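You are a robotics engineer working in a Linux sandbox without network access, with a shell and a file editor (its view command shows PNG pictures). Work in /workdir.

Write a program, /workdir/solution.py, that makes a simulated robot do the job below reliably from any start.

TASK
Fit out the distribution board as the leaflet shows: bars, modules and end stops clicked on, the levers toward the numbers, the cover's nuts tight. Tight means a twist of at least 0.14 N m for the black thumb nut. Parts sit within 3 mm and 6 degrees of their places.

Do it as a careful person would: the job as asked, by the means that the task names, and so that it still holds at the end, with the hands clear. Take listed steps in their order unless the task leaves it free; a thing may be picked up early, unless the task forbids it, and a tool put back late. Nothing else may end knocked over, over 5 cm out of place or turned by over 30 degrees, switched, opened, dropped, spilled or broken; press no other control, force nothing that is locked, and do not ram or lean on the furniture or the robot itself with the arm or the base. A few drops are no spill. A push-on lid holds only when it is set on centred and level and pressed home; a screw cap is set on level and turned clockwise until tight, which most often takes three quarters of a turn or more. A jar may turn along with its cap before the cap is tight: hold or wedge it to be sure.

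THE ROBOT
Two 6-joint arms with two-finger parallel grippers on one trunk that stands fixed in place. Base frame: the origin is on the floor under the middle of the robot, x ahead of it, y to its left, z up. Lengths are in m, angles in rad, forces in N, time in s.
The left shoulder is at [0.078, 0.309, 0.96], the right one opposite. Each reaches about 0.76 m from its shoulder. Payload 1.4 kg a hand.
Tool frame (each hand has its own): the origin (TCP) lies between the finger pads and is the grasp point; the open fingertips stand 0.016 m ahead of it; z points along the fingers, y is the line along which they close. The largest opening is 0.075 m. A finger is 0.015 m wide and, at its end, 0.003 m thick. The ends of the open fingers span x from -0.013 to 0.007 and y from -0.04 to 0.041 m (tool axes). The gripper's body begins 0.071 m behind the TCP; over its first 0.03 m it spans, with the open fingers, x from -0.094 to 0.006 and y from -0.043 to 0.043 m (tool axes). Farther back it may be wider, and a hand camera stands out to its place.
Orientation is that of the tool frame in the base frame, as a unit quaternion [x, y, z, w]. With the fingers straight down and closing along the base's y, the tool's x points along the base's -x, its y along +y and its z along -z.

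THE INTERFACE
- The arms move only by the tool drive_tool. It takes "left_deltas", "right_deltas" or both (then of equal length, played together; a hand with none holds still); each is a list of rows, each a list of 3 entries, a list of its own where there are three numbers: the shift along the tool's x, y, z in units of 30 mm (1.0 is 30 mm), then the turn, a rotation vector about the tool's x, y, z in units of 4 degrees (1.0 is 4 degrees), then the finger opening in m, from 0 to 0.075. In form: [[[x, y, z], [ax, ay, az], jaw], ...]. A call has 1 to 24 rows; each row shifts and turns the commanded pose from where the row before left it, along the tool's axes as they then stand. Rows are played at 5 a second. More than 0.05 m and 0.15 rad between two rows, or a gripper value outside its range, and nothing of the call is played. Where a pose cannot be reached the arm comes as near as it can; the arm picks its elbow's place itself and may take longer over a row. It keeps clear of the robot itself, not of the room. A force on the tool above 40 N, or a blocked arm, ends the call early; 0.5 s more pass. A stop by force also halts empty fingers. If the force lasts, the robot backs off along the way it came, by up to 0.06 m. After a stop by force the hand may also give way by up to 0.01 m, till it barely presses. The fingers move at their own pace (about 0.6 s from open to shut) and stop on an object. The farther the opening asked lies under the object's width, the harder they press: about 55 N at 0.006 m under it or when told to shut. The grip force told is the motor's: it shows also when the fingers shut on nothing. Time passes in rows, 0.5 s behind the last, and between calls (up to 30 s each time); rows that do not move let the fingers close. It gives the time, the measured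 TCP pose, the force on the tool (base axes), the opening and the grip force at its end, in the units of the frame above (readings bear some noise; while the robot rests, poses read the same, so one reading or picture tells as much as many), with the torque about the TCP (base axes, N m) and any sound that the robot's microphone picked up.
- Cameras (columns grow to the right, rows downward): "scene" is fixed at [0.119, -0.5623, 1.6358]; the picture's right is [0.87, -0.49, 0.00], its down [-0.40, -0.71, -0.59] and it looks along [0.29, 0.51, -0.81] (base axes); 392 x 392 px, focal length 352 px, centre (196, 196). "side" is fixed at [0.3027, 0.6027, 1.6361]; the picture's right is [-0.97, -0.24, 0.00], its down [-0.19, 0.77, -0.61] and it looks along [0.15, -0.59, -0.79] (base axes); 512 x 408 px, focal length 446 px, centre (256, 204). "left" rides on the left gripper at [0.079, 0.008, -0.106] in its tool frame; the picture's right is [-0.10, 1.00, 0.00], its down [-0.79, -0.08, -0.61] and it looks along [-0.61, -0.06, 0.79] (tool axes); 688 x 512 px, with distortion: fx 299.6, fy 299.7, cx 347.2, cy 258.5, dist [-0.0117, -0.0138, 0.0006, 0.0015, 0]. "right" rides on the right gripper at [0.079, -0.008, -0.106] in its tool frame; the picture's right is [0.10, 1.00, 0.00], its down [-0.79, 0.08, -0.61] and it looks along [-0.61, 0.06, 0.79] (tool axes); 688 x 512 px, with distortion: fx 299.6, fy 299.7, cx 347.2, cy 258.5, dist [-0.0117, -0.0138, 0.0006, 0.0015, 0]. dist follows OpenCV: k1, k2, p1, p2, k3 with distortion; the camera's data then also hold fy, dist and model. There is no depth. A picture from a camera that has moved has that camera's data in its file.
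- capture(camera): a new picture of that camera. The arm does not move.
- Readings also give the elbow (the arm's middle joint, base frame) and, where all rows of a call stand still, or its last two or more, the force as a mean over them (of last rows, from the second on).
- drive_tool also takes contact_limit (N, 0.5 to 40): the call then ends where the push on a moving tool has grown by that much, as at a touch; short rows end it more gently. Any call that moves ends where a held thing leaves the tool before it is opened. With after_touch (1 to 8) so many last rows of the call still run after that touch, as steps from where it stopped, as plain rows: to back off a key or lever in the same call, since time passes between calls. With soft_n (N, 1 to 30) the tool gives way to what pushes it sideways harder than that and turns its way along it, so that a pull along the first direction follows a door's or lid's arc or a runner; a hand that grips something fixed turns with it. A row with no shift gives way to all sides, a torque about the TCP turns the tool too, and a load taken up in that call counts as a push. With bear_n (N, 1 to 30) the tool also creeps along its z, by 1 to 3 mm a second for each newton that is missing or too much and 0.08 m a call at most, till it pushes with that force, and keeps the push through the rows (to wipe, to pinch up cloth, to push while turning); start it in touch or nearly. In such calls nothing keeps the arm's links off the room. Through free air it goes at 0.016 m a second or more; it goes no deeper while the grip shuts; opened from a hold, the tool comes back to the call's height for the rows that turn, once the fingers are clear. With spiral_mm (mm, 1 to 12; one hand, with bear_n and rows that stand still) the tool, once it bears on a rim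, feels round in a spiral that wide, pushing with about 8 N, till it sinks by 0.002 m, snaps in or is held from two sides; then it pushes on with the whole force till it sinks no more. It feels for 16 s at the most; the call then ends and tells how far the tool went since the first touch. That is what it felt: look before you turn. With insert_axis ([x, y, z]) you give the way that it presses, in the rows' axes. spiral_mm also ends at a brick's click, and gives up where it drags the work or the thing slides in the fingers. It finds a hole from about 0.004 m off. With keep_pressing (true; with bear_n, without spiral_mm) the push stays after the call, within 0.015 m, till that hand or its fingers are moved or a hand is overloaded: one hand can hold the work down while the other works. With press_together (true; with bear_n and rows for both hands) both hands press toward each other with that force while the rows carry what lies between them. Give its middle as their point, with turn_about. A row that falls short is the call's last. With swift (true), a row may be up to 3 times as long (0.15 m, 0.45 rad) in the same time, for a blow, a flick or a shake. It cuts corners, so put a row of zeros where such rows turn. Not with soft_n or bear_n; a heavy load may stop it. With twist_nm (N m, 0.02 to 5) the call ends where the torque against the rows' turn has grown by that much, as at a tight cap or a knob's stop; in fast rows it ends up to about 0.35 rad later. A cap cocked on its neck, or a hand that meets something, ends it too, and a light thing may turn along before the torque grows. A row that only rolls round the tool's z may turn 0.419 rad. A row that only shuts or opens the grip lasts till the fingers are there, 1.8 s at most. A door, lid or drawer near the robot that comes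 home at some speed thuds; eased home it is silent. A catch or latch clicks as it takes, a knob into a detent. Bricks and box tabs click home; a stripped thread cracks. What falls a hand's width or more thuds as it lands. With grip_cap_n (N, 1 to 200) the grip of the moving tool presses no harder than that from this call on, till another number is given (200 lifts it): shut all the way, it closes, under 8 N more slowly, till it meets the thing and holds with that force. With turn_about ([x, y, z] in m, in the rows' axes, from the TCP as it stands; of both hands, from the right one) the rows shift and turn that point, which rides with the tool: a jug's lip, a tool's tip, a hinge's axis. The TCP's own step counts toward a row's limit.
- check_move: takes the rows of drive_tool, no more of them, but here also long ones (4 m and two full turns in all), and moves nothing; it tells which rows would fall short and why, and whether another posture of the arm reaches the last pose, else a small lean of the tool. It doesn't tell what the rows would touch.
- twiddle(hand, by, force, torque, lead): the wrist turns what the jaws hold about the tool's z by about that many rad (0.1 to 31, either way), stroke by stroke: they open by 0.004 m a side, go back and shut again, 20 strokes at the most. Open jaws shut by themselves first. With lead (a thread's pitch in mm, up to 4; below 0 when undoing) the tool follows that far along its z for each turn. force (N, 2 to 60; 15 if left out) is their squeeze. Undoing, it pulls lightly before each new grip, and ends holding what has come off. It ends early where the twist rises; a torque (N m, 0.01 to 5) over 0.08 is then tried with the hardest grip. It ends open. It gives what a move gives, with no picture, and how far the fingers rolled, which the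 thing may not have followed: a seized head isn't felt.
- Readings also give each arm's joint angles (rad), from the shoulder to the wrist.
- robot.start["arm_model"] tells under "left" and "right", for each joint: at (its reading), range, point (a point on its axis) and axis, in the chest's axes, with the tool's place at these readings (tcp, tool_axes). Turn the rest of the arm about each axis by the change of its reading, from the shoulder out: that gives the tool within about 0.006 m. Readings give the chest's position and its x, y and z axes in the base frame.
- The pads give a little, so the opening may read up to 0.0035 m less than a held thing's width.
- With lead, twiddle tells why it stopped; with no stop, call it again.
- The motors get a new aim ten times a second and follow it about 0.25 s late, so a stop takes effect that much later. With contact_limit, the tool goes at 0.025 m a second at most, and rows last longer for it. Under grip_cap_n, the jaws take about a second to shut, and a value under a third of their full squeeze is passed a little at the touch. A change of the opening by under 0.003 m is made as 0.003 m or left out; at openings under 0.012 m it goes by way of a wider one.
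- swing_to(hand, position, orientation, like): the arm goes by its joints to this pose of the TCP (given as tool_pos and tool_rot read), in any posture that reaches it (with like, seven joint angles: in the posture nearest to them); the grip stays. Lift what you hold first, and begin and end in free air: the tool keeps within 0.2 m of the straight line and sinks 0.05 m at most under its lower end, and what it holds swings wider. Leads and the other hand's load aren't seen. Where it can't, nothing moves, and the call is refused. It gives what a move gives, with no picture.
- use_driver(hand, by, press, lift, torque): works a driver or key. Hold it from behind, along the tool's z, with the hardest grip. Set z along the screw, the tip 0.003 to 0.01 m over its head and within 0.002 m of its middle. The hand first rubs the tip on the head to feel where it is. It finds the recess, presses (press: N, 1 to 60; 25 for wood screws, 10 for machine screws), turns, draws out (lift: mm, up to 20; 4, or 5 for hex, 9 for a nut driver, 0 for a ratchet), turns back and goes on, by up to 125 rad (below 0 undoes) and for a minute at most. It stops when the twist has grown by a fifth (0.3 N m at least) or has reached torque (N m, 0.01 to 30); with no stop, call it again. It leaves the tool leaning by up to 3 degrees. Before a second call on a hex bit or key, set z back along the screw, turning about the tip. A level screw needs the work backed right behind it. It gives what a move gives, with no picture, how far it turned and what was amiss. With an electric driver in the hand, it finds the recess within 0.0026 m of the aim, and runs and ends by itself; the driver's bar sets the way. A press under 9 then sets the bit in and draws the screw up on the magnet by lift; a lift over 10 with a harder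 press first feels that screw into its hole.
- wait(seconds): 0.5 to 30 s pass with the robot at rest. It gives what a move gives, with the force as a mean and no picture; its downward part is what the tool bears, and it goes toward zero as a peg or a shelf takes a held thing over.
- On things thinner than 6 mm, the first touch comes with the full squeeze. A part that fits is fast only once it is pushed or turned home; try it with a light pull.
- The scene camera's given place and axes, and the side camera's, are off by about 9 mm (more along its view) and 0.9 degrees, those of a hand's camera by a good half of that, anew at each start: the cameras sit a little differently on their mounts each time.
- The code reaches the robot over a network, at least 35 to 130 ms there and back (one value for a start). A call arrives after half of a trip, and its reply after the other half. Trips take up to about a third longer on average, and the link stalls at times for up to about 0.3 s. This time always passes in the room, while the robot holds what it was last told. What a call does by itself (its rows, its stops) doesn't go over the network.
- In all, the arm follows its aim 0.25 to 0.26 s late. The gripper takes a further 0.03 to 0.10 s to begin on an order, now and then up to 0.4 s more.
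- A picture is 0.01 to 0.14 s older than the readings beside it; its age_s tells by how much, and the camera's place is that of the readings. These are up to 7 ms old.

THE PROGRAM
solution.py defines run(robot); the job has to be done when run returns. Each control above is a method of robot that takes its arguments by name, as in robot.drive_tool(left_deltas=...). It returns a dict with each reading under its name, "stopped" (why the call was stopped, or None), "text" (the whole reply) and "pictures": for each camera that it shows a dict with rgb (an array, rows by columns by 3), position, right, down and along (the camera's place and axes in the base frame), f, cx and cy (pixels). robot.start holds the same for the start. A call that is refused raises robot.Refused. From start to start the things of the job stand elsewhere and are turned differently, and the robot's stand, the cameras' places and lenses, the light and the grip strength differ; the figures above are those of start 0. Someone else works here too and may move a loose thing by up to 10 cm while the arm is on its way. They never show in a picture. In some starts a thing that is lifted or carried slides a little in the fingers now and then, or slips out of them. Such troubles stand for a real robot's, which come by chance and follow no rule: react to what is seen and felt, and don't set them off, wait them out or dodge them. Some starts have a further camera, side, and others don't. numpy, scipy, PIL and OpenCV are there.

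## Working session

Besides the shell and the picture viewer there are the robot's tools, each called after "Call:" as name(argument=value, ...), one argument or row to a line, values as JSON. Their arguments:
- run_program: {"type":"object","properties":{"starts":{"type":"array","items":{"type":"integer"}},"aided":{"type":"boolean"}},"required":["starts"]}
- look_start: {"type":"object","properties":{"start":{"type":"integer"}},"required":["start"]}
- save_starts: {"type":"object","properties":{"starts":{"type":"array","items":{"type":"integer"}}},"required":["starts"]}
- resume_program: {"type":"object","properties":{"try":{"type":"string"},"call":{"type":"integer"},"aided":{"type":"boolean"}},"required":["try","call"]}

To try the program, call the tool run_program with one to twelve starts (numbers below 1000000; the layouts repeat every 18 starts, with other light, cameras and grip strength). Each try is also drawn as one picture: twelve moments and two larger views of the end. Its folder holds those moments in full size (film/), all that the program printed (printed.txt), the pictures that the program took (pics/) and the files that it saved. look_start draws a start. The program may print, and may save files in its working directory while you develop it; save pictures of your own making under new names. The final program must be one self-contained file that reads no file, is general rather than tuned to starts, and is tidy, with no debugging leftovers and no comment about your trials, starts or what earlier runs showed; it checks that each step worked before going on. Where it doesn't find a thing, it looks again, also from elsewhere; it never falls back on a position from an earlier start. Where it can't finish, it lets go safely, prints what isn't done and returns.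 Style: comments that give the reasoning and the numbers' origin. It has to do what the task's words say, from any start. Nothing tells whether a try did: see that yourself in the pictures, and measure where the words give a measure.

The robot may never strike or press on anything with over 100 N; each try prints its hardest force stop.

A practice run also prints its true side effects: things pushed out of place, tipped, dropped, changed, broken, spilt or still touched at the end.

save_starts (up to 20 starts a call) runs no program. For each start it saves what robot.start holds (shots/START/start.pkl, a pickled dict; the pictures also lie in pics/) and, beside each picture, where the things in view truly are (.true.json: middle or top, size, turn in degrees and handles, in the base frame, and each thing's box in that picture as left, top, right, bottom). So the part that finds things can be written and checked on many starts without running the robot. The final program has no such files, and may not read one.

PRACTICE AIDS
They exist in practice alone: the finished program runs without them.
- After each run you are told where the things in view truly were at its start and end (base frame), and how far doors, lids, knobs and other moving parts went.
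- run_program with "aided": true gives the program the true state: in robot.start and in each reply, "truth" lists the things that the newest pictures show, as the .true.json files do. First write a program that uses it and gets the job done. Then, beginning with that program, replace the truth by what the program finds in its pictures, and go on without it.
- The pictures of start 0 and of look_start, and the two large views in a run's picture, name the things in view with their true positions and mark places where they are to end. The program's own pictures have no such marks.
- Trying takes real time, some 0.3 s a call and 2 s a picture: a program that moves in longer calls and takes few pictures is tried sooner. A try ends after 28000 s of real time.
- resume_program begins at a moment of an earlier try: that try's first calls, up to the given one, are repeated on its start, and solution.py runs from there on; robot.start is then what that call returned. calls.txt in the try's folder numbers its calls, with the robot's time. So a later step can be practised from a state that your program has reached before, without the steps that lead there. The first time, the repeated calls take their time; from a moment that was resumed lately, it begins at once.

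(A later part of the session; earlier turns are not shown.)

View /workdir/tmp/a.png

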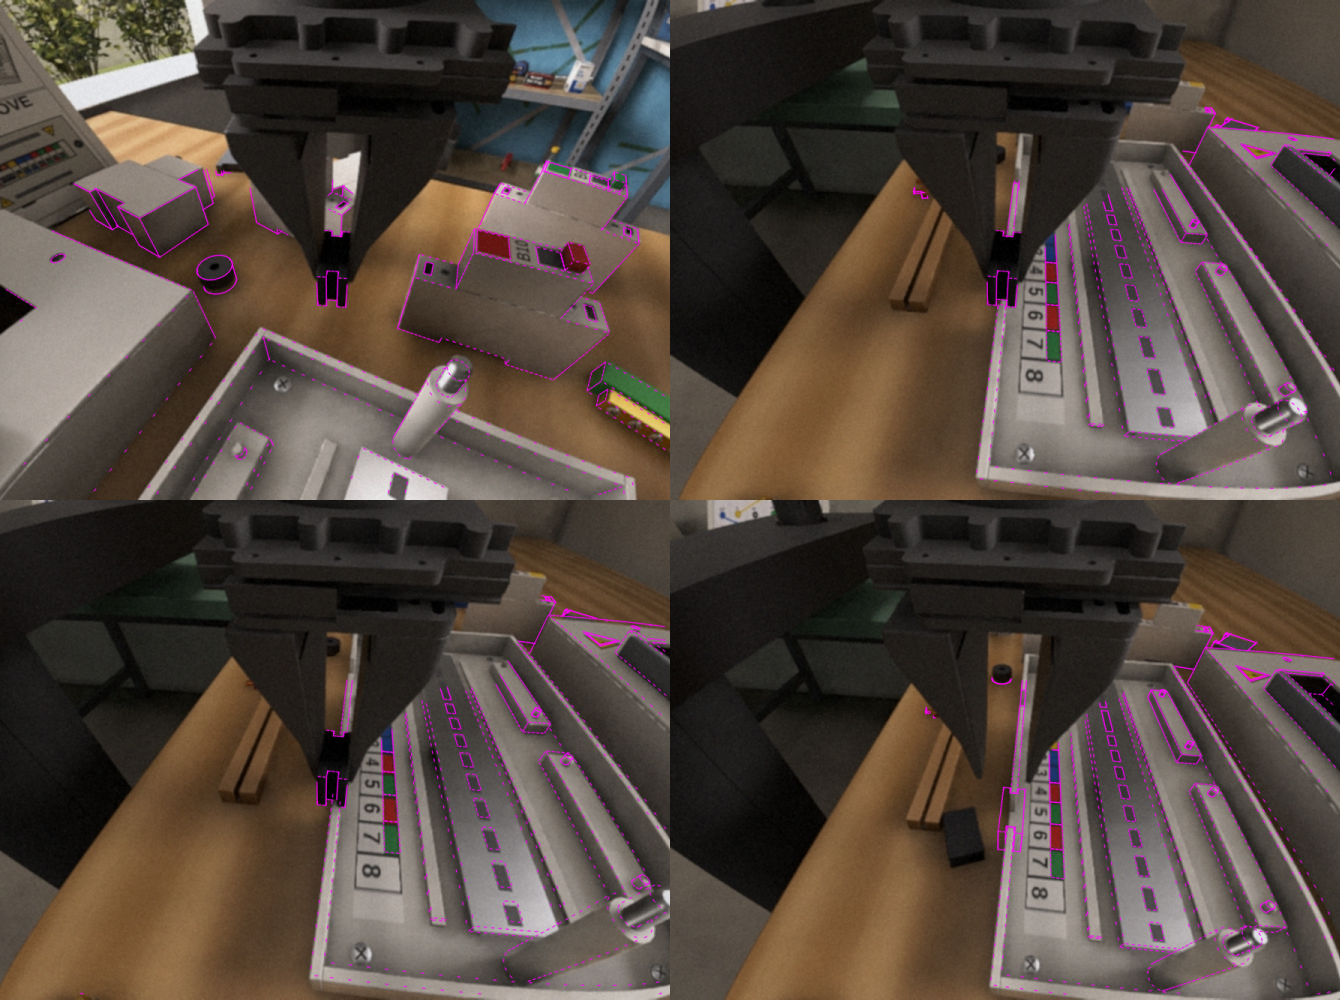

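```bash
cd /workdir && ls runs/023_start0/pics | head -20; python3 - <<'EOF'
import cv2,numpy as np,glob
fs=sorted(glob.glob('/workdir/runs/023_start0/pics/*right.png')); print(fs)
out=[]
for f,(x,y) in zip([fs[-7],fs[-5],fs[-3],fs[-1]],[(345,150),(345,225),(345,225),(385,175)]):
    im=cv2.imread(f)[y-55:y+55,x-45:x+45]; im=(255*(im/255.)**0.5).astype('u1')
    out.append(cv2.resize(im,None,fx=4.2,fy=4.2,interpolation=cv2.INTER_CUBIC)[::-1,::-1])
cv2.imwrite('/workdir/tmp/a.png',np.hstack(out))
EOF
```

```text
036_right.json
036_right.png
037_right.json
037_right.png
046_right.json
046_right.png
050_right.json
050_right.png
053_right.json
053_right.png
108_right.json
108_right.png
119_right.json
119_right.png
['/workdir/runs/023_start0/pics/036_right.png', '/workdir/runs/023_start0/pics/037_right.png', '/workdir/runs/023_start0/pics/046_right.png', '/workdir/runs/023_start0/pics/050_right.png', '/workdir/runs/023_start0/pics/053_right.png', '/workdir/runs/023_start0/pics/108_right.png', '/workdir/runs/023_start0/pics/119_right.png']
```

View /workdir/tmp/a.png

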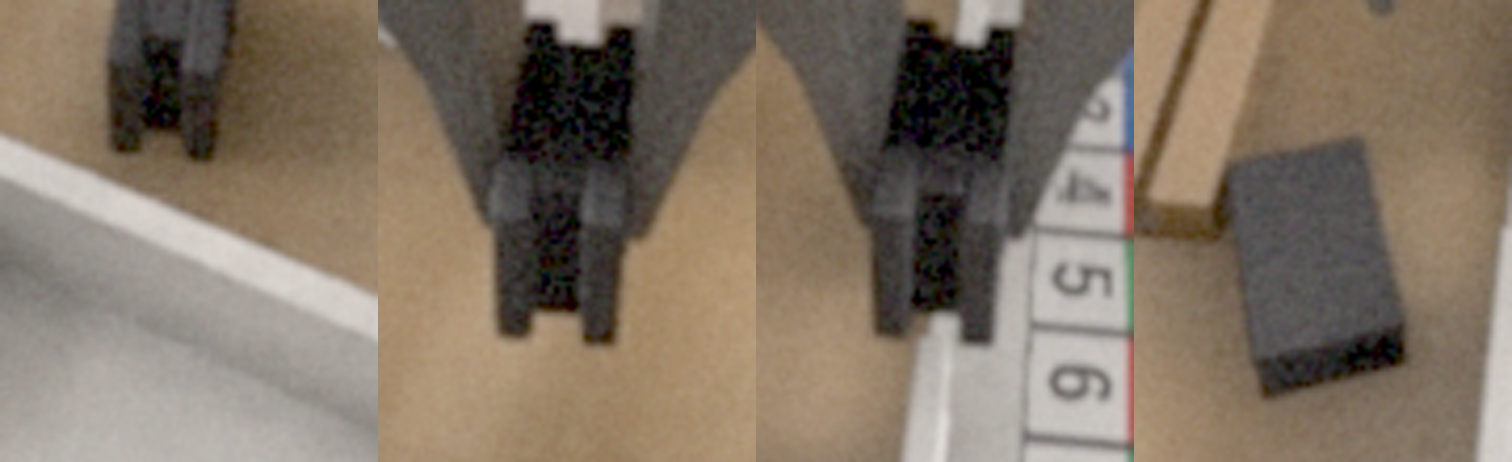

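```bash
cd /workdir; wc -l src/*.py dev/*.py; cat src/a_geom.py src/b_solids.py
```

```text
   105 src/a_geom.py
   144 src/b_solids.py
   110 src/c_models.py
   302 src/d_vision.py
    82 src/e_kinematics.py
   113 src/f_calibration.py
   197 src/g_arm.py
   158 src/h_things.py
   235 src/i_scene.py
    55 src/j_routes.py
    53 src/k_grasps.py
    52 dev/arm0.py
    28 dev/base0.py
     8 dev/build.py
   112 dev/dv.py
    34 dev/kin.py
    29 dev/kin0.py
    15 dev/replay.py
    18 dev/show.py
    21 dev/survey_prog.py
    62 dev/xp.py
  1933 total
import math

import cv2
import numpy as np
from scipy.spatial import ConvexHull
from scipy.spatial.transform import Rotation

cv2.setNumThreads(1)
MM = 1e-3
DEG = math.pi / 180
X, Y, Z = np.eye(3)


# ---------------------------------------------------------------------------
# Poses (4 x 4 matrices). A twist is [shift, rotation vector] about a pivot.
# ---------------------------------------------------------------------------
def rx(a):
    c, s = math.cos(a), math.sin(a)
    return np.array([[1.0, 0, 0], [0, c, -s], [0, s, c]])


def ry(a):
    c, s = math.cos(a), math.sin(a)
    return np.array([[c, 0, s], [0, 1.0, 0], [-s, 0, c]])


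def rz(a):
    c, s = math.cos(a), math.sin(a)
    return np.array([[c, -s, 0], [s, c, 0], [0, 0, 1.0]])


def skew(v):
    return np.array([[0, -v[2], v[1]], [v[2], 0, -v[0]], [-v[1], v[0], 0.0]])


def cross(a, b):
    return np.array([a[1] * b[2] - a[2] * b[1], a[2] * b[0] - a[0] * b[2], a[0] * b[1] - a[1] * b[0]])


def norm(v):
    return math.sqrt(float(np.dot(v, v)))


def unit(v):
    return np.asarray(v, float) / max(norm(v), 1e-12)


def rot(v):
    a = norm(v)
    if a < 1e-12:
        return np.eye(3)
    k = skew(np.asarray(v) / a)
    return np.eye(3) + math.sin(a) * k + (1 - math.cos(a)) * k @ k


def rotvec(R):
    v = 0.5 * np.array([R[2, 1] - R[1, 2], R[0, 2] - R[2, 0], R[1, 0] - R[0, 1]])
    s, c = norm(v), 0.5 * (np.trace(R) - 1)
    if c < -0.9:
        return Rotation.from_matrix(R).as_rotvec()
    return v * (math.atan2(s, c) / s) if s > 1e-12 else v


def pose(p=(0, 0, 0), R=None):
    T = np.eye(4)
    T[:3, 3] = p
    if R is not None:
        T[:3, :3] = R
    return T


def inv(T):
    return pose(-T[:3, :3].T @ T[:3, 3], T[:3, :3].T)


def apply(T, P):
    return np.asarray(P) @ T[:3, :3].T + T[:3, 3]


def shifted(T, d):
    return pose(T[:3, 3] + d, T[:3, :3])


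def twisted(T, twist, pivot=None):
    pivot = T[:3, 3] if pivot is None else pivot
    Q = rot(twist[3:])
    return pose(pivot + Q @ (T[:3, 3] - pivot) + twist[:3], Q @ T[:3, :3])


def twist_between(A, B):
    """The twist about A's origin that takes A to B."""
    return np.concatenate([B[:3, 3] - A[:3, 3], rotvec(B[:3, :3] @ A[:3, :3].T)])


def blend(A, B, s):
    return twisted(A, s * twist_between(A, B))


def frame(y, z):
    """The rotation with the given y and z axes."""
    return np.column_stack([cross(y, z), y, z])


def heading(T, axis=0):
    return math.atan2(T[1, axis], T[0, axis])


# ---------------------------------------------------------------------------
# Shapes. Every thing is a set of convex solids, which serve for predicting
# its edges in a picture and for keeping clear of it.
# ---------------------------------------------------------------------------
# Rough colours in even light. Only the direction of the step from one colour
# to the next is used, so a colour cast does not matter.
COLOURS = {
    "wood": (165, 122, 72), "plastic": (200, 197, 189), "paper": (222, 220, 214), "rail": (150, 153, 158),
    "slot": (70, 70, 72), "black": (36, 36, 36), "grey": (108, 110, 112), "rib": (88, 92, 100),
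    "red": (180, 38, 32), "yellow": (215, 170, 42), "blue": (48, 86, 170), "green": (50, 148, 68),
    "orange": (215, 95, 30), "copper": (185, 88, 38), "brass": (175, 140, 50), "steel": (170, 170, 170),
    "charcoal": (60, 60, 62), "tab": (135, 138, 145), "stand": (150, 108, 66), "finger": (52, 52, 52), "unknown": (128, 128, 128),
}
PAINT = {name: i for i, name in enumerate(COLOURS)}
PALETTE = np.array(list(COLOURS.values()), float)


class Solid:
    """The convex hull of some points (given in mm, kept in m)."""

    def __init__(self, points, paint, print_only=False, smooth=False):
        self.corners = np.array(points, float) * MM
        self.paint, self.print_only, self.smooth = PAINT[paint], print_only, smooth
        planes = ConvexHull(self.corners / MM).equations
        self.planes = planes[np.unique(np.round(planes, 4) + 0.0, axis=0, return_index=True)[1]] * [1, 1, 1, MM]

    def edges(self):
        on = np.abs(self.corners @ self.planes[:, :3].T + self.planes[:, 3]) < 1e-7
        shared = on.T.astype(int) @ on
        for i, j in zip(*np.nonzero(np.triu(shared, 1) == 2)):
            a, b = self.corners[on[:, i] & on[:, j]]
            # A print has no thickness to speak of: its outline is that of its top.
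            if not self.print_only or min(a[2], b[2]) > self.corners[:, 2].max() - 1e-7:
                yield a, b, i, j


def box(xs, ys, zs, paint, print_only=False):
    return Solid([(x, y, z) for x in xs for y in ys for z in zs], paint, print_only)


def decal(xs, ys, z, paint, layer=1):
    return box(xs, ys, (z - 0.01, z + 0.02 * layer), paint, True)


def rod(x, y, radius, zs, paint, sides=12, print_only=False):
    ring = [(x + radius * math.cos(a), y + radius * math.sin(a)) for a in np.arange(sides) * 2 * math.pi / sides]
    return Solid([(u, v, z) for u, v in ring for z in zs], paint, print_only, True)


class Shape:
    def __init__(self, solids, spacing=3.0):
        self.solids = solids
        self.planes = np.vstack([s.planes for s in solids]).astype(np.float32)
        self.first = np.cumsum([0] + [len(s.planes) for s in solids])[:-1]
        self.paints = np.array([s.paint for s in solids])
        corners = np.vstack([s.corners for s in solids])
        self.low, self.high = corners.min(0), corners.max(0)
        self.lows = np.array([s.corners.min(0) for s in solids], np.float32)
        self.highs = np.array([s.corners.max(0) for s in solids], np.float32)
        self.middle, self.radius = (self.low + self.high) / 2, norm(self.high - self.low) / 2
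        self.corners = np.vstack([s.corners for s in solids if not s.print_only])
        points, tangents, source = [], [], []
        for k, s in enumerate(solids):
            for a, b, i, j in s.edges():
                length = norm(b - a) / MM
                if length < (1.0 if s.smooth else 1.9):
                    continue
                # Long edges get their samples farther apart: they would outvote the short ones.
                n = max(1, round(length / (spacing * max(1.0, math.sqrt(length / 40)))))
                for f in (np.arange(n) + 0.5) / n:
                    points.append(a + f * (b - a))
                    tangents.append(unit(b - a))
                    source.append((k, i, j))
        points = np.array(points)
        outside = self.depth(points) > -0.2 * MM
        self.points, self.tangents, self.source = points[outside], np.array(tangents)[outside], np.array(source)[outside]

    def depth(self, P):
        """Signed distance of points to the shape (negative inside; a little short near edges)."""
        d = np.asarray(P, np.float32) @ self.planes[:, :3].T + self.planes[:, 3]
        return np.maximum.reduceat(d, self.first, axis=1).min(1)

    def cast(self, origin, rays):
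        """Distance, paint and normal where the rays first meet the shape."""
        slope = rays.astype(np.float32) @ self.planes[:, :3].T
        slope[slope == 0] = 1e-9
        t = -(self.planes[:, :3] @ origin.astype(np.float32) + self.planes[:, 3]) / slope
        entering = np.where(slope < 0, t, np.float32(-np.inf))
        near = np.maximum.reduceat(entering, self.first, axis=1)
        far = np.minimum.reduceat(np.where(slope < 0, np.float32(np.inf), t), self.first, axis=1)
        near[(near > far) | (near < 0)] = np.inf
        k = near.argmin(1)
        dist = near[np.arange(len(k)), k]
        face = (entering == dist[:, None]).argmax(1)
        return dist, self.paints[k], self.planes[face, :3]


class Body:
    """A shape at a pose."""

    def __init__(self, shape, T):
        self.shape, self.T = shape, T

    def middle(self):
        return apply(self.T, self.shape.middle)


def cast(bodies, origin, rays, table):
    """What unit rays from one point meet first: distance, paint, normal and the body's index (-1: the table)."""
    normal = np.tile(table[:3, 2], (len(rays), 1))
    dist = ((table[:3, 3] - origin) @ table[:3, 2]) / np.minimum(rays @ table[:3, 2], -1e-3)
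    paint, owner = np.full(len(rays), PAINT["wood"]), np.full(len(rays), -1)
    for k, body in enumerate(bodies):
        R, shape = body.T[:3, :3], body.shape
        o, d = (origin - body.T[:3, 3]) @ R, rays @ R
        d[d == 0] = 1e-9
        a, b = (shape.low - 1e-4 - o) / d, (shape.high + 1e-4 - o) / d
        enter, leave = np.minimum(a, b).max(1), np.maximum(a, b).min(1)
        chosen = np.nonzero((enter <= leave) & (leave > 0) & (enter < dist))[0]
        for i in range(0, len(chosen), 1500):
            sel = chosen[i:i + 1500]
            t, p, n = shape.cast(o, d[sel])
            hit = t < dist[sel] + 1e-4 * (owner[sel] < 0)
            sel = sel[hit]
            dist[sel], paint[sel], normal[sel], owner[sel] = t[hit], p[hit], n[hit] @ R.T, k
    return dist, paint, normal, owner


def clearance(bodies, obstacles, enough=0.03):
    """The least gap between two sets of bodies, negative where they overlap; larger gaps than `enough` read as that."""
    least = enough
    for a in bodies:
        for b in obstacles:
            if norm(a.middle() - b.middle()) - a.shape.radius - b.shape.radius < least:
                relative = inv(b.T) @ a.T
                # Two convex solids that overlap have an edge of one inside the other.
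                for points, shape in ((apply(relative, a.shape.points), b.shape), (apply(inv(relative), b.shape.points), a.shape)):
                    margin = max(least, 0.0)
                    points = points[((points > shape.low - margin) & (points < shape.high + margin)).all(1)]
                    if len(points):
                        least = min(least, float(shape.depth(points).min()))
    return least
```

```bash
cd /workdir; cat src/c_models.py src/d_vision.py
```

```text
# ---------------------------------------------------------------------------
# The parts (mm, measured in close pictures). Each is given as it sits in the
# board: x away from the robot, y along the rail, origin under its middle.
# ---------------------------------------------------------------------------
WALL_TOP = 25.0
FOOT = 6.0  # height at which modules and end stops stand when on the rail
STUD_Y = 133.0
SEAT_BORDERS = (122, 108, 72, 36, 18, 0, -18, -36, -54, -72, -90, -108, -122)
BANDS = ("red", "black", "yellow", "blue", "blue", "red", "green", "red", "green")


def make_base():
    walls = (3, WALL_TOP)
    solids = [box((-80, 80), (-146, 146), (0, 3), "plastic"), box((76, 80), (-146, 146), walls, "plastic"),
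              box((-80, -76), (-47.5, 47.5), walls, "plastic"), box((-17.5, 17.5), (-122, 122), (3, 10.5), "rail")]
    for s in (1, -1):
        solids += [box((-76, 76), (s * 142, s * 146), walls, "plastic"),
                   box((-80, -76), (s * 72.5, s * 146), walls, "plastic"),
                   box((s * 27, s * 33), (-119, 119), (3, FOOT), "plastic"),
                   box((53, 69), (s * 15, s * 109), (3, 12.4), "plastic"),
                   rod(0, s * STUD_Y, 5.7, (3, 65), "plastic"), rod(0, s * STUD_Y, 3, (65, 76), "steel"),
                   rod(61, s * 24, 2.2, (12.4, 17.5), "plastic", 8), rod(61, s * 100, 2.2, (12.4, 17.5), "plastic", 8)]
    solids += [decal((-52, -44), ys, 3, band) for *ys, band in zip(SEAT_BORDERS[1:], SEAT_BORDERS[2:], BANDS)]
    solids += [decal((-3, 3), (a - 3, b + 3), 10.5, "slot") for a, b in zip(SEAT_BORDERS, SEAT_BORDERS[1:])]
    return Shape(solids)


def make_module(width, band):
    h = width / 2 - 0.2
    solids = [box((-42.5, 42.5), (-h, h), (5, 46), "plastic"), box((-22.5, 22.5), (-h, h), (46, 70), "plastic"),
              box((-42.5, -18), (-h, h), (0, 5), "plastic"), box((18, 42.5), (-h, h), (0, 5), "plastic")]
    if band:
        solids += [box((-18.7, -12.8), (3 - h, h - 3), (70, 76), band), decal((8, 21.3), (1 - h, h - 1), 70, band),
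                   decal((-13, -3), (3 - h, h - 3), 70, "slot")]
        solids += [decal((s * 34.6, s * 38.4), (y - 4.4, y + 4.4), 46, "black")
                   for s in (1, -1) for y in ((0,) if width < 20 else (-9, 9))]
    return Shape(solids, 2.5)


def make_bar(colour):
    return Shape([box((-6, 6), (-44.5, 44.5), (0, 13.7), colour), box((-3.6, 3.6), (-40, 40), (13.7, 21), "brass")], 2.5)


def make_busbar():
    solids = [box((-3, 3), (-62, 62), (7.4, 12.4), "copper")]
    solids += [box((-1, 1), (y - 3, y + 3), (0, 7.4), "copper") for y in range(-54, 55, 18)]
    solids += [box((-3, 3), (y - 8.8, y + 8.8), (12.4, 20.4), "tab") for y in (-40, 0, 40)]
    return Shape(solids, 2.0)


def make_cover():
    top = (40, 43)
    solids = []
    for s in (1, -1):
        solids += [box((s * 23.5, s * 80), (-146, 146), top, "plastic"),
                   box((-23.5, 23.5), (s * 108.5, s * 146), top, "plastic"),
                   box((s * 77, s * 80), (-146, 146), (0, top[0]), "plastic"),
                   box((-77, 77), (s * 143, s * 146), (0, top[0]), "plastic"),
                   box((s * 53.2, s * 59.4), (-70, 70), (top[1], 61), "rib"),
                   rod(0, s * STUD_Y, 3.3, (top[1] - 0.01, top[1] + 0.02), "slot", 10, True)]
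        for layer, (paint, half, near, far) in enumerate((("black", 14.5, 39.5, 65.5), ("yellow", 11.5, 42.5, 64))):
            corners = ((far, 95 - half), (far, 95 + half), (near, 95))
            solids.append(Solid([(s * x, -s * y, top[1] + dz) for x, y in corners for dz in (-0.01, 0.02 + 0.02 * layer)],
                                paint, True))
    return Shape(solids)


BASE, COVER, BUSBAR = make_base(), make_cover(), make_busbar()
STOP = Shape([box((-24, 24), (-5, 5), (5, 40), "grey"), box((-24, -18), (-5, 5), (0, 5), "grey"),
              box((18, 24), (-5, 5), (0, 5), "grey")], 2.0)
ENTRY = Shape([box((-7, -2.6), (-16, 16), (0, 22), "black"), box((2.6, 7), (-16, 16), (0, 22), "black"),
               box((-2.6, 2.6), (-12.2, 12.2), (0, 22), "black")], 2.0)
NUT = Shape([rod(0, 0, 11, (0, 14), "charcoal", 20)], 2.0)
REST = Shape([box((s * 1.7, s * 11), (-65, 65), (0, 12), "stand") for s in (1, -1)])


# A finger in slices: z, its back and front in x, and its thickness (tool frame, from its outline in the hand's camera).
FINGER_SLICES = ((16.5, -5, 6, 2.5), (7, -14.2, 7, 3.6), (-3, -21.4, 6.5, 5.6), (-15, -28, 7.2, 7.8),
                 (-29, -36.7, 7, 14.2), (-45, -50, 7, 21))


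def make_finger(s, paint, pad=0.0):
    rings = [[(x, s * y, z + pad) for x in (back - pad, front + pad) for y in (0.45 - pad, 0.45 + thick + pad)]
             for z, back, front, thick in FINGER_SLICES]
    root = [(x, s * y, z) for x, z in ((9, -72), (9, -43), (-95, -46), (-95, -72)) for y in (-0.5, 26)]
    return Shape([Solid(a + b, paint) for a, b in zip(rings, rings[1:])] + [Solid(root, "unknown")], 2.5)


def make_palm(side):
    """The gripper's body, the wrist and the camera, whose own front is left out so as not to block its view."""
    lens = pose((79, 8 * side, -106), ry(-37.5 * DEG))
    camera = apply(lens, [(x, y, z) for x in (-22, 22) for y in (-23, 23) for z in (-14, -30)])
    return Shape([box((-95, 10), (-47, 47), (-101, -50), "unknown"), rod(-44, 0, 35, (-205, -101), "unknown", 8),
                  Solid(camera, "unknown"), box((-15, 62), (-20, 20), (-140, -122), "unknown")], 7.0)


PAD = np.array([0, 0, 0.01])  # the middle of the pads at the fingertips
FINGERS = [make_finger(s, "finger") for s in (1, -1)]
FINGER_MASKS = [make_finger(s, "unknown", 0.8) for s in (1, -1)]
PALMS = {side: make_palm(side) for side in (1, -1)}


def fingers_at(shapes, T, jaw):
    return [Body(shape, T @ pose((0, s * jaw / 2, 0))) for s, shape in zip((1, -1), shapes)]


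def hand_at(side, T, jaw):
    return fingers_at(FINGERS, T, jaw) + [Body(PALMS[side], T)]


# ---------------------------------------------------------------------------
# Fitting shapes to the edges of a picture
# ---------------------------------------------------------------------------
# Steps of log colour are split into brightness and two hues. Shadows and wood
# grain change mostly the brightness, so the hues count for more.
TO_FEATURES = np.array([[1 / 3, 1 / 3, 1 / 3], [1.6, -1.6, 0], [0.8, 0.8, -1.6]])
DARK = 14.0  # grey levels added before taking logarithms, about the grain of a dark patch


class View:
    """A picture with the camera's lens and its believed pose."""

    def __init__(self, picture, T):
        self.rgb = np.asarray(picture["rgb"])
        self.smooth = cv2.GaussianBlur(self.rgb.astype(np.float32), (0, 0), 0.7)
        self.f = np.array([picture["f"], picture.get("fy", picture["f"])], float)
        # The given centre counts from the picture's corner, pixel indices from the first pixel's middle.
        self.centre = np.array([picture["cx"], picture["cy"]], float) - 0.5
        self.k = np.array(picture.get("dist", np.zeros(5)), float)
        self.size = np.array(self.rgb.shape[1::-1])
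        self.T = T
        self.hand = []  # bodies that ride with the camera
        self.blurred, self.chances = {}, None

    def logs(self, blur):
        if blur not in self.blurred:
            self.blurred[blur] = np.log(cv2.GaussianBlur(self.smooth, (0, 0), blur) + DARK).astype(np.float32)
        return self.blurred[blur]

    def distort(self, xy):
        x, y, k = xy[..., 0], xy[..., 1], self.k
        r2 = np.minimum(x * x + y * y, 4.0)
        s = 1 + r2 * (k[0] + r2 * (k[1] + r2 * k[4]))
        return np.stack([x * s + 2 * k[2] * x * y + k[3] * (r2 + 2 * x * x),
                         y * s + k[2] * (r2 + 2 * y * y) + 2 * k[3] * x * y], -1)

    def project(self, P):
        Q = (P - self.T[:3, 3]) @ self.T[:3, :3]
        return self.distort(Q[..., :2] / np.maximum(Q[..., 2:], 1e-3)) * self.f + self.centre

    def rays(self, uv):
        goal = (np.asarray(uv, float) - self.centre) / self.f
        xy = goal.copy()
        for _ in range(5):
            xy += goal - self.distort(xy)
        d = np.concatenate([xy, np.ones(xy.shape[:-1] + (1,))], -1) @ self.T[:3, :3].T
        return d / np.linalg.norm(d, axis=-1, keepdims=True)

    def inside(self, uv, border=3):
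        return ((uv >= border) & (uv <= self.size - 1 - border)).all(-1)

    def sample(self, uv, image=None):
        uv = np.asarray(uv, np.float32)
        return cv2.remap(self.smooth if image is None else image, uv[..., 0], uv[..., 1], cv2.INTER_LINEAR,
                         borderMode=cv2.BORDER_REPLICATE)


class Edges:
    """The samples of some bodies' edges that should show in a view, with the colour step expected at each."""

    def __init__(self, view, bodies, others, table, limit=450):
        P = np.vstack([apply(b.T, b.shape.points) for b in bodies])
        tangent = np.vstack([b.shape.tangents @ b.T[:3, :3].T for b in bodies])
        self.index = np.arange(len(P))
        eye = view.T[:3, 3]
        ray = P - eye
        reach = np.linalg.norm(ray, axis=1)
        ray /= reach[:, None]
        side = np.cross(ray, tangent)
        sine = np.linalg.norm(side, axis=1)
        keep = np.nonzero(view.inside(view.project(P), 5) & (sine > 0.25) & (ray @ view.T[:3, 2] > 0.3))[0]
        if len(keep) > 4 * limit:
            keep = keep[np.random.default_rng(0).permutation(len(keep))[:4 * limit]]
        P, tangent, ray, reach, side = P[keep], tangent[keep], ray[keep], reach[keep], side[keep] / sine[keep, None]
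        n = len(P)
        # Look half a pixel to either side of each sample.
        both = np.vstack([ray - side * 0.5 / view.f[0], ray + side * 0.5 / view.f[0]])
        dist, paint, normal, owner = cast(list(bodies) + list(others) + view.hand, eye, both, table)
        dist, paint, owner = dist.reshape(2, n), paint.reshape(2, n), owner.reshape(2, n)
        normal = normal.reshape(2, n, 3)
        slack = 1.0 * MM + 0.006 * reach
        mine = (owner >= 0) & (owner < len(bodies)) & (np.abs(dist - reach) < slack)
        visible = mine.any(0) & (dist.min(0) > reach - slack) & (paint != PAINT["unknown"]).all(0)
        # Light comes mostly from above, so tops are brighter than sides.
        shade = 0.68 + 0.32 * (normal @ table[:3, 2])
        look = np.log(PALETTE[paint] * shade[..., None] + DARK) @ TO_FEATURES.T
        step = look[1] - look[0]
        same = paint[0] == paint[1]
        corner = (np.einsum("ij,ij->i", normal[0], normal[1]) < 0.6) | (np.abs(dist[0] - dist[1]) > 3 * slack)
        size = np.linalg.norm(step, axis=1)
        # Where only the lighting tells two faces apart, or one is shiny, either may be the brighter.
        shiny = np.isin(paint, [PAINT["rail"], PAINT["steel"]]).any(0) & (paint != PAINT["slot"]).all(0)
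        self.unsigned = (size < 0.2) | shiny & (np.linalg.norm(step[:, 1:], axis=1) < 0.3)
        step[self.unsigned] = (0.15, 0, 0)
        chosen = np.nonzero(visible & (~same | corner & (paint[0] != PAINT["finger"])))[0]
        if len(chosen) > limit:
            chosen = chosen[np.random.default_rng(0).permutation(len(chosen))[:limit]]
        self.index, self.unsigned, self.step = keep[chosen], self.unsigned[chosen], step[chosen]
        self.P, self.side, self.tangent = P[chosen], side[chosen], tangent[chosen]
        self.paint = paint[:, chosen]
        self.size = np.linalg.norm(self.step, axis=1)
        self.weight = np.where(same[chosen] | self.unsigned, 0.4, 1.0)

    def __len__(self):
        return len(self.P)

    def in_picture(self, view, P):
        """Pixels of the samples, the edges' normals there and pixels per metre across them."""
        uv = view.project(P)
        along = view.project(P + 1e-4 * self.tangent) - uv
        along /= np.linalg.norm(along, axis=1, keepdims=True) + 1e-12
        normal = np.stack([-along[:, 1], along[:, 0]], 1)
        gain = np.einsum("ij,ij->i", view.project(P + 1e-4 * self.side) - uv, normal) / 1e-4
        return uv, normal * np.sign(gain)[:, None], np.abs(gain)

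    def strength(self, change):
        """How well measured steps of log colour (samples along the first axis) agree with the expected ones, -1 to 1."""
        shape = (len(self),) + (1,) * (change.ndim - 2)
        direction = (self.step / self.size[:, None]) @ TO_FEATURES
        s = np.einsum("i...k,ik->i...", change, direction.astype(np.float32))
        s = np.where(self.unsigned.reshape(shape), np.abs(s), s)
        return s / (np.abs(s) + (0.06 + 0.22 * self.size).reshape(shape))

    def measure(self, view, P, span):
        """Look across each edge for the step: offsets in pixels, their strengths, and the pixels per metre."""
        uv, normal, gain = self.in_picture(view, P)
        offsets = np.arange(-math.ceil(span) - 2, math.ceil(span) + 2.01, 0.5)
        line = uv[:, None] + offsets[:, None] * normal[:, None]
        along = normal[:, None, ::-1] * (1.1, -1.1)
        colour = (view.sample(line) + view.sample(line + along) + view.sample(line - along)) / 3
        logs = np.log(colour + DARK)
        score = self.strength(logs[:, 6:] - logs[:, :-6])
        offsets = offsets[3:-3]
        peak = (score[:, 1:-1] >= score[:, :-2]) & (score[:, 1:-1] > score[:, 2:])
        k = np.where(peak, score[:, 1:-1] * np.exp(-0.5 * (offsets[1:-1] / (0.8 * span)) ** 2), -1).argmax(1) + 1
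        rows = np.arange(len(k))
        found = np.where(peak[rows, k - 1] & view.inside(uv), np.maximum(score[rows, k], 0), 0)
        # Logarithms would pull a blurred edge toward its dark side: place it by the plain colours.
        jump = colour[rows, k + 6] - colour[rows, k]
        slope = np.einsum("ijk,ik->ij", colour[:, 2:] - colour[:, :-2], jump)
        window = k[:, None] + np.arange(0, 5)
        window = np.clip(window + (slope[rows[:, None], window].argmax(1) - 2)[:, None], 0, slope.shape[1] - 1)
        mass = slope[rows[:, None], window]
        mass = np.maximum(mass - 0.9 * np.maximum(mass.min(1, keepdims=True), 0), 0) + 1e-9
        place = (mass * window).sum(1) / mass.sum(1)
        return offsets[0] + 0.5 * (place - 2), found, gain


class Fit:
    """A rigid correction of some bodies: the move, its covariance about the pivot, and how well the edges agree."""

    def __init__(self, twist, pivot, covariance, score, count):
        self.twist, self.move = twist, twisted(np.eye(4), twist, pivot)
        self.covariance, self.score, self.count = covariance, score, count


def coarse_search(view, edges, pivot, prior):
    """Try moves drawn from the prior, narrowing on the best; gives the twist whose edges agree best."""
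    pick = np.random.default_rng(1).permutation(len(edges))[:140]
    few = object.__new__(Edges)
    few.__dict__ = {name: (value if name == "paint" else value[pick]) for name, value in edges.__dict__.items()}
    uv, normal, _ = few.in_picture(view, few.P)
    arm = few.P - pivot
    moves = [np.tile(e, (len(arm), 1)) for e in np.eye(3)] + [np.cross(e, arm) for e in np.eye(3)]
    flow = np.stack([(view.project(few.P + 1e-4 * m) - uv) / 1e-4 for m in moves], -1)
    # Modes of the prior, scaled so that a unit of each moves the picture by one pixel.
    root = np.linalg.cholesky(prior + 1e-14 * np.eye(6))
    _, spread, modes = np.linalg.svd(flow.reshape(-1, 6) @ root / math.sqrt(len(arm)), full_matrices=False)
    basis = root @ modes.T / spread
    if spread[0] < 1.5:
        return np.zeros(6)
    rng = np.random.default_rng(2)
    best = np.zeros((1, 6))
    for width, blur, count in ((1e9, 2.0, 900), (5.0, 1.5, 500), (2.5, 1.0, 300)):
        if width > 1e8 and spread[0] < 5:
            continue
        tries = best[rng.integers(len(best), size=count)]
        tries[len(best):] += rng.normal(size=(count - len(best), 6)) * np.minimum(1.2 * spread, width)
        tries[:len(best)] = best
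        at = uv[:, None] + np.einsum("ijk,nk->inj", flow @ basis, tries)
        logs = view.logs(blur)
        reach = (1.3 * blur + 0.5) * normal[:, None]
        change = view.sample(at + reach, logs) - view.sample(at - reach, logs)
        score = (few.strength(change) * view.inside(at, 1)).T @ few.weight / few.weight.sum()
        score -= 0.01 * ((tries / spread) ** 2).sum(1)
        best = tries[np.argsort(-score)[:8]]
    return basis @ best[0]


def fit(view, bodies, others, table, pivot, prior, carry=False, start=None, search=None):
    """Move the bodies as one so that their edges match the picture.

    prior is the covariance of the twist about the pivot. The search begins at the twist `start` and is as wide as the
    covariance `search`, if these are given. With carry, the doubt lies in the camera's pose, so the other bodies and
    the table move along.
    """
    twist = np.zeros(6) if start is None else start
    information = np.linalg.inv(prior + 1e-14 * np.eye(6))
    covariance, score, edges = prior, 0.0, []
    for stage, spans in enumerate(((), (5, 3.5), (2.5, 2, 2))):
        move = twisted(np.eye(4), twist, pivot)
        around = [Body(b.shape, move @ b.T) for b in others] if carry else others
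        edges = Edges(view, [Body(b.shape, move @ b.T) for b in bodies], around, move @ table if carry else table)
        if len(edges) < 8:
            return Fit(np.zeros(6), pivot, prior, 0.0, len(edges))
        if stage == 0:
            twist = twist + coarse_search(view, edges, pivot + twist[:3], prior if search is None else search)
        home = apply(inv(move), edges.P)
        for span in spans:
            P = apply(twisted(np.eye(4), twist, pivot), home)
            offset, found, gain = edges.measure(view, P, span)
            J = np.hstack([edges.side, np.cross(P - pivot - twist[:3], edges.side)]) * gain[:, None]
            step = np.zeros(6)
            for _ in range(4):
                # Errors of 0.6 px, shared by neighbouring samples, so that many count as at most 60.
                w = edges.weight * found ** 2 / (1 + ((offset - J @ step) / (0.3 * span)) ** 2) ** 2
                w *= 2.5 / 0.6 ** 2 * min(1.0, 60 / max(w.sum() * 2.5, 1))
                covariance = np.linalg.inv(J.T @ (J * w[:, None]) + information)
                step = covariance @ (J.T @ (w * offset) - information @ twist)
            twist = twist + step
            agree = np.minimum(found / 0.5, 1) * np.exp(-0.5 * ((offset - J @ step) / 0.9) ** 2)
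            score = float(agree @ edges.weight / edges.weight.sum())
    return Fit(twist, pivot, covariance, score, len(edges))


def spread(shift, turn, about=None, pivot=None):
    """Covariance of a twist about the pivot, from standard deviations (mm, degrees) of one about another point."""
    S = np.diag(np.concatenate([np.broadcast_to(shift, 3) * MM, np.broadcast_to(turn, 3) * DEG]) ** 2)
    return S if about is None else moved_covariance(S, about, pivot)


def moved_covariance(S, about, pivot):
    A = np.eye(6)
    A[:3, 3:] = -skew(pivot - about)
    return A @ S @ A.T


# ---------------------------------------------------------------------------
# Colours
# ---------------------------------------------------------------------------
# Each family: its paints, and the mean and spread of log(red/green), log(green/blue) and log brightness,
# once the picture is balanced on the wood.
FAMILIES = {
    "wood": (("wood", "stand"), (0.28, 0.45, 4.75), (0.06, 0.09, 0.35)),
    "white": (("plastic", "paper", "rail", "steel"), (0.06, 0.09, 5.2), (0.07, 0.1, 0.4)),
    "grey": (("grey", "tab", "rib", "slot"), (0.0, -0.01, 4.6), (0.06, 0.08, 0.3)),
    "black": (("black", "charcoal", "finger"), (0.05, 0.05, 3.65), (0.12, 0.14, 0.36)),
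    "red": (("red", "orange"), (1.0, 0.12, 4.5), (0.3, 0.15, 0.4)),
    "yellow": (("yellow", "brass"), (0.2, 1.0, 4.7), (0.1, 0.25, 0.5)),
    "blue": (("blue",), (-0.42, -0.5, 4.6), (0.18, 0.2, 0.5)),
    "green": (("green",), (-0.7, 0.5, 4.5), (0.28, 0.2, 0.5)),
    "copper": (("copper",), (0.64, 0.7, 4.35), (0.14, 0.2, 0.45)),
}
FAMILY = np.array([next((k for k, f in enumerate(FAMILIES.values()) if paint in f[0]), -1) for paint in COLOURS])
WOOD, WHITE, GREY, BLACK = range(4)


def colour_chances(view):
    """For each family, a picture of how well (0 to 255) each pixel suits it."""
    if view.chances is None:
        logs = np.log(view.smooth + 6)
        look = np.dstack([logs[..., 0] - logs[..., 1], logs[..., 1] - logs[..., 2], logs.mean(2)])
        _, wood, width = FAMILIES["wood"]
        few = np.ascontiguousarray(look[::4, ::4])
        wooden = (np.abs(few - wood) < (0.18, 0.22, 1.2)).all(2)
        if wooden.sum() > 300:
            usual = np.median(few[wooden], 0)
            # The light falls unevenly: the wood round about tells how bright it is at each place.
            share = cv2.GaussianBlur(wooden.astype(np.float32), (0, 0), 7)
            light = cv2.GaussianBlur((few[..., 2] - usual[2]) * wooden, (0, 0), 7) / (share + 0.03)
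            look += (wood - usual).astype(np.float32)
            look[..., 2] -= 0.8 * cv2.resize(light, tuple(view.size.tolist()))
        chances = np.array([(1 + (((look - np.float32(mean)) / np.float32(width)) ** 2).sum(2) / 12) ** -7.5
                            * np.float32(2e-3 / np.prod(width)) for _, mean, width in FAMILIES.values()])
        chances /= chances.sum(0) + 1e-4
        # White, grey and black differ only in brightness, which shade and sheen confuse.
        white, grey, black = chances[[WHITE, GREY, BLACK]]
        chances[[WHITE, GREY, BLACK]] = white + 0.7 * grey, grey + 0.5 * white + 0.3 * black, black + 0.6 * grey + 0.12 * white
        view.chances = (255 * chances).astype(np.uint8)
    return view.chances


def colour_match(view, body, others):
    """How well the colours in the body's outline agree with its paints (0 to 1), and how much of it shows (0 to 1)."""
    uv = view.project(apply(body.T, body.shape.corners))
    low, high = np.maximum(uv.min(0), -200), np.minimum(uv.max(0), view.size + 200)
    step = max(1.0, math.sqrt(max(np.prod(high - low), 1) / 1200))
    uv = np.mgrid[low[0]:high[0]:step, low[1]:high[1]:step].reshape(2, -1).T
    if len(uv) == 0 or (body.middle() - view.T[:3, 3]) @ view.T[:3, 2] < 0.02:
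        return 0.0, 0.0
    rays = view.rays(uv)
    alone = cast([body], view.T[:3, 3], rays, TABLE)[3] == 0
    uv, rays = uv[alone & view.inside(uv)], rays[alone & view.inside(uv)]
    _, paint, _, owner = cast([body] + list(others) + view.hand, view.T[:3, 3], rays, TABLE)
    uv, family = np.round(uv[owner == 0]).astype(int), FAMILY[paint[owner == 0]]
    if len(uv) == 0:
        return 0.0, 0.0
    # A small patch of colour tells as much as a larger white face: weigh each family by the root of its area.
    weight = 1 / np.sqrt(np.bincount(family)[family])
    return float(colour_chances(view)[family, uv[:, 1], uv[:, 0]] @ weight / weight.sum() / 255), len(uv) / alone.sum()
```

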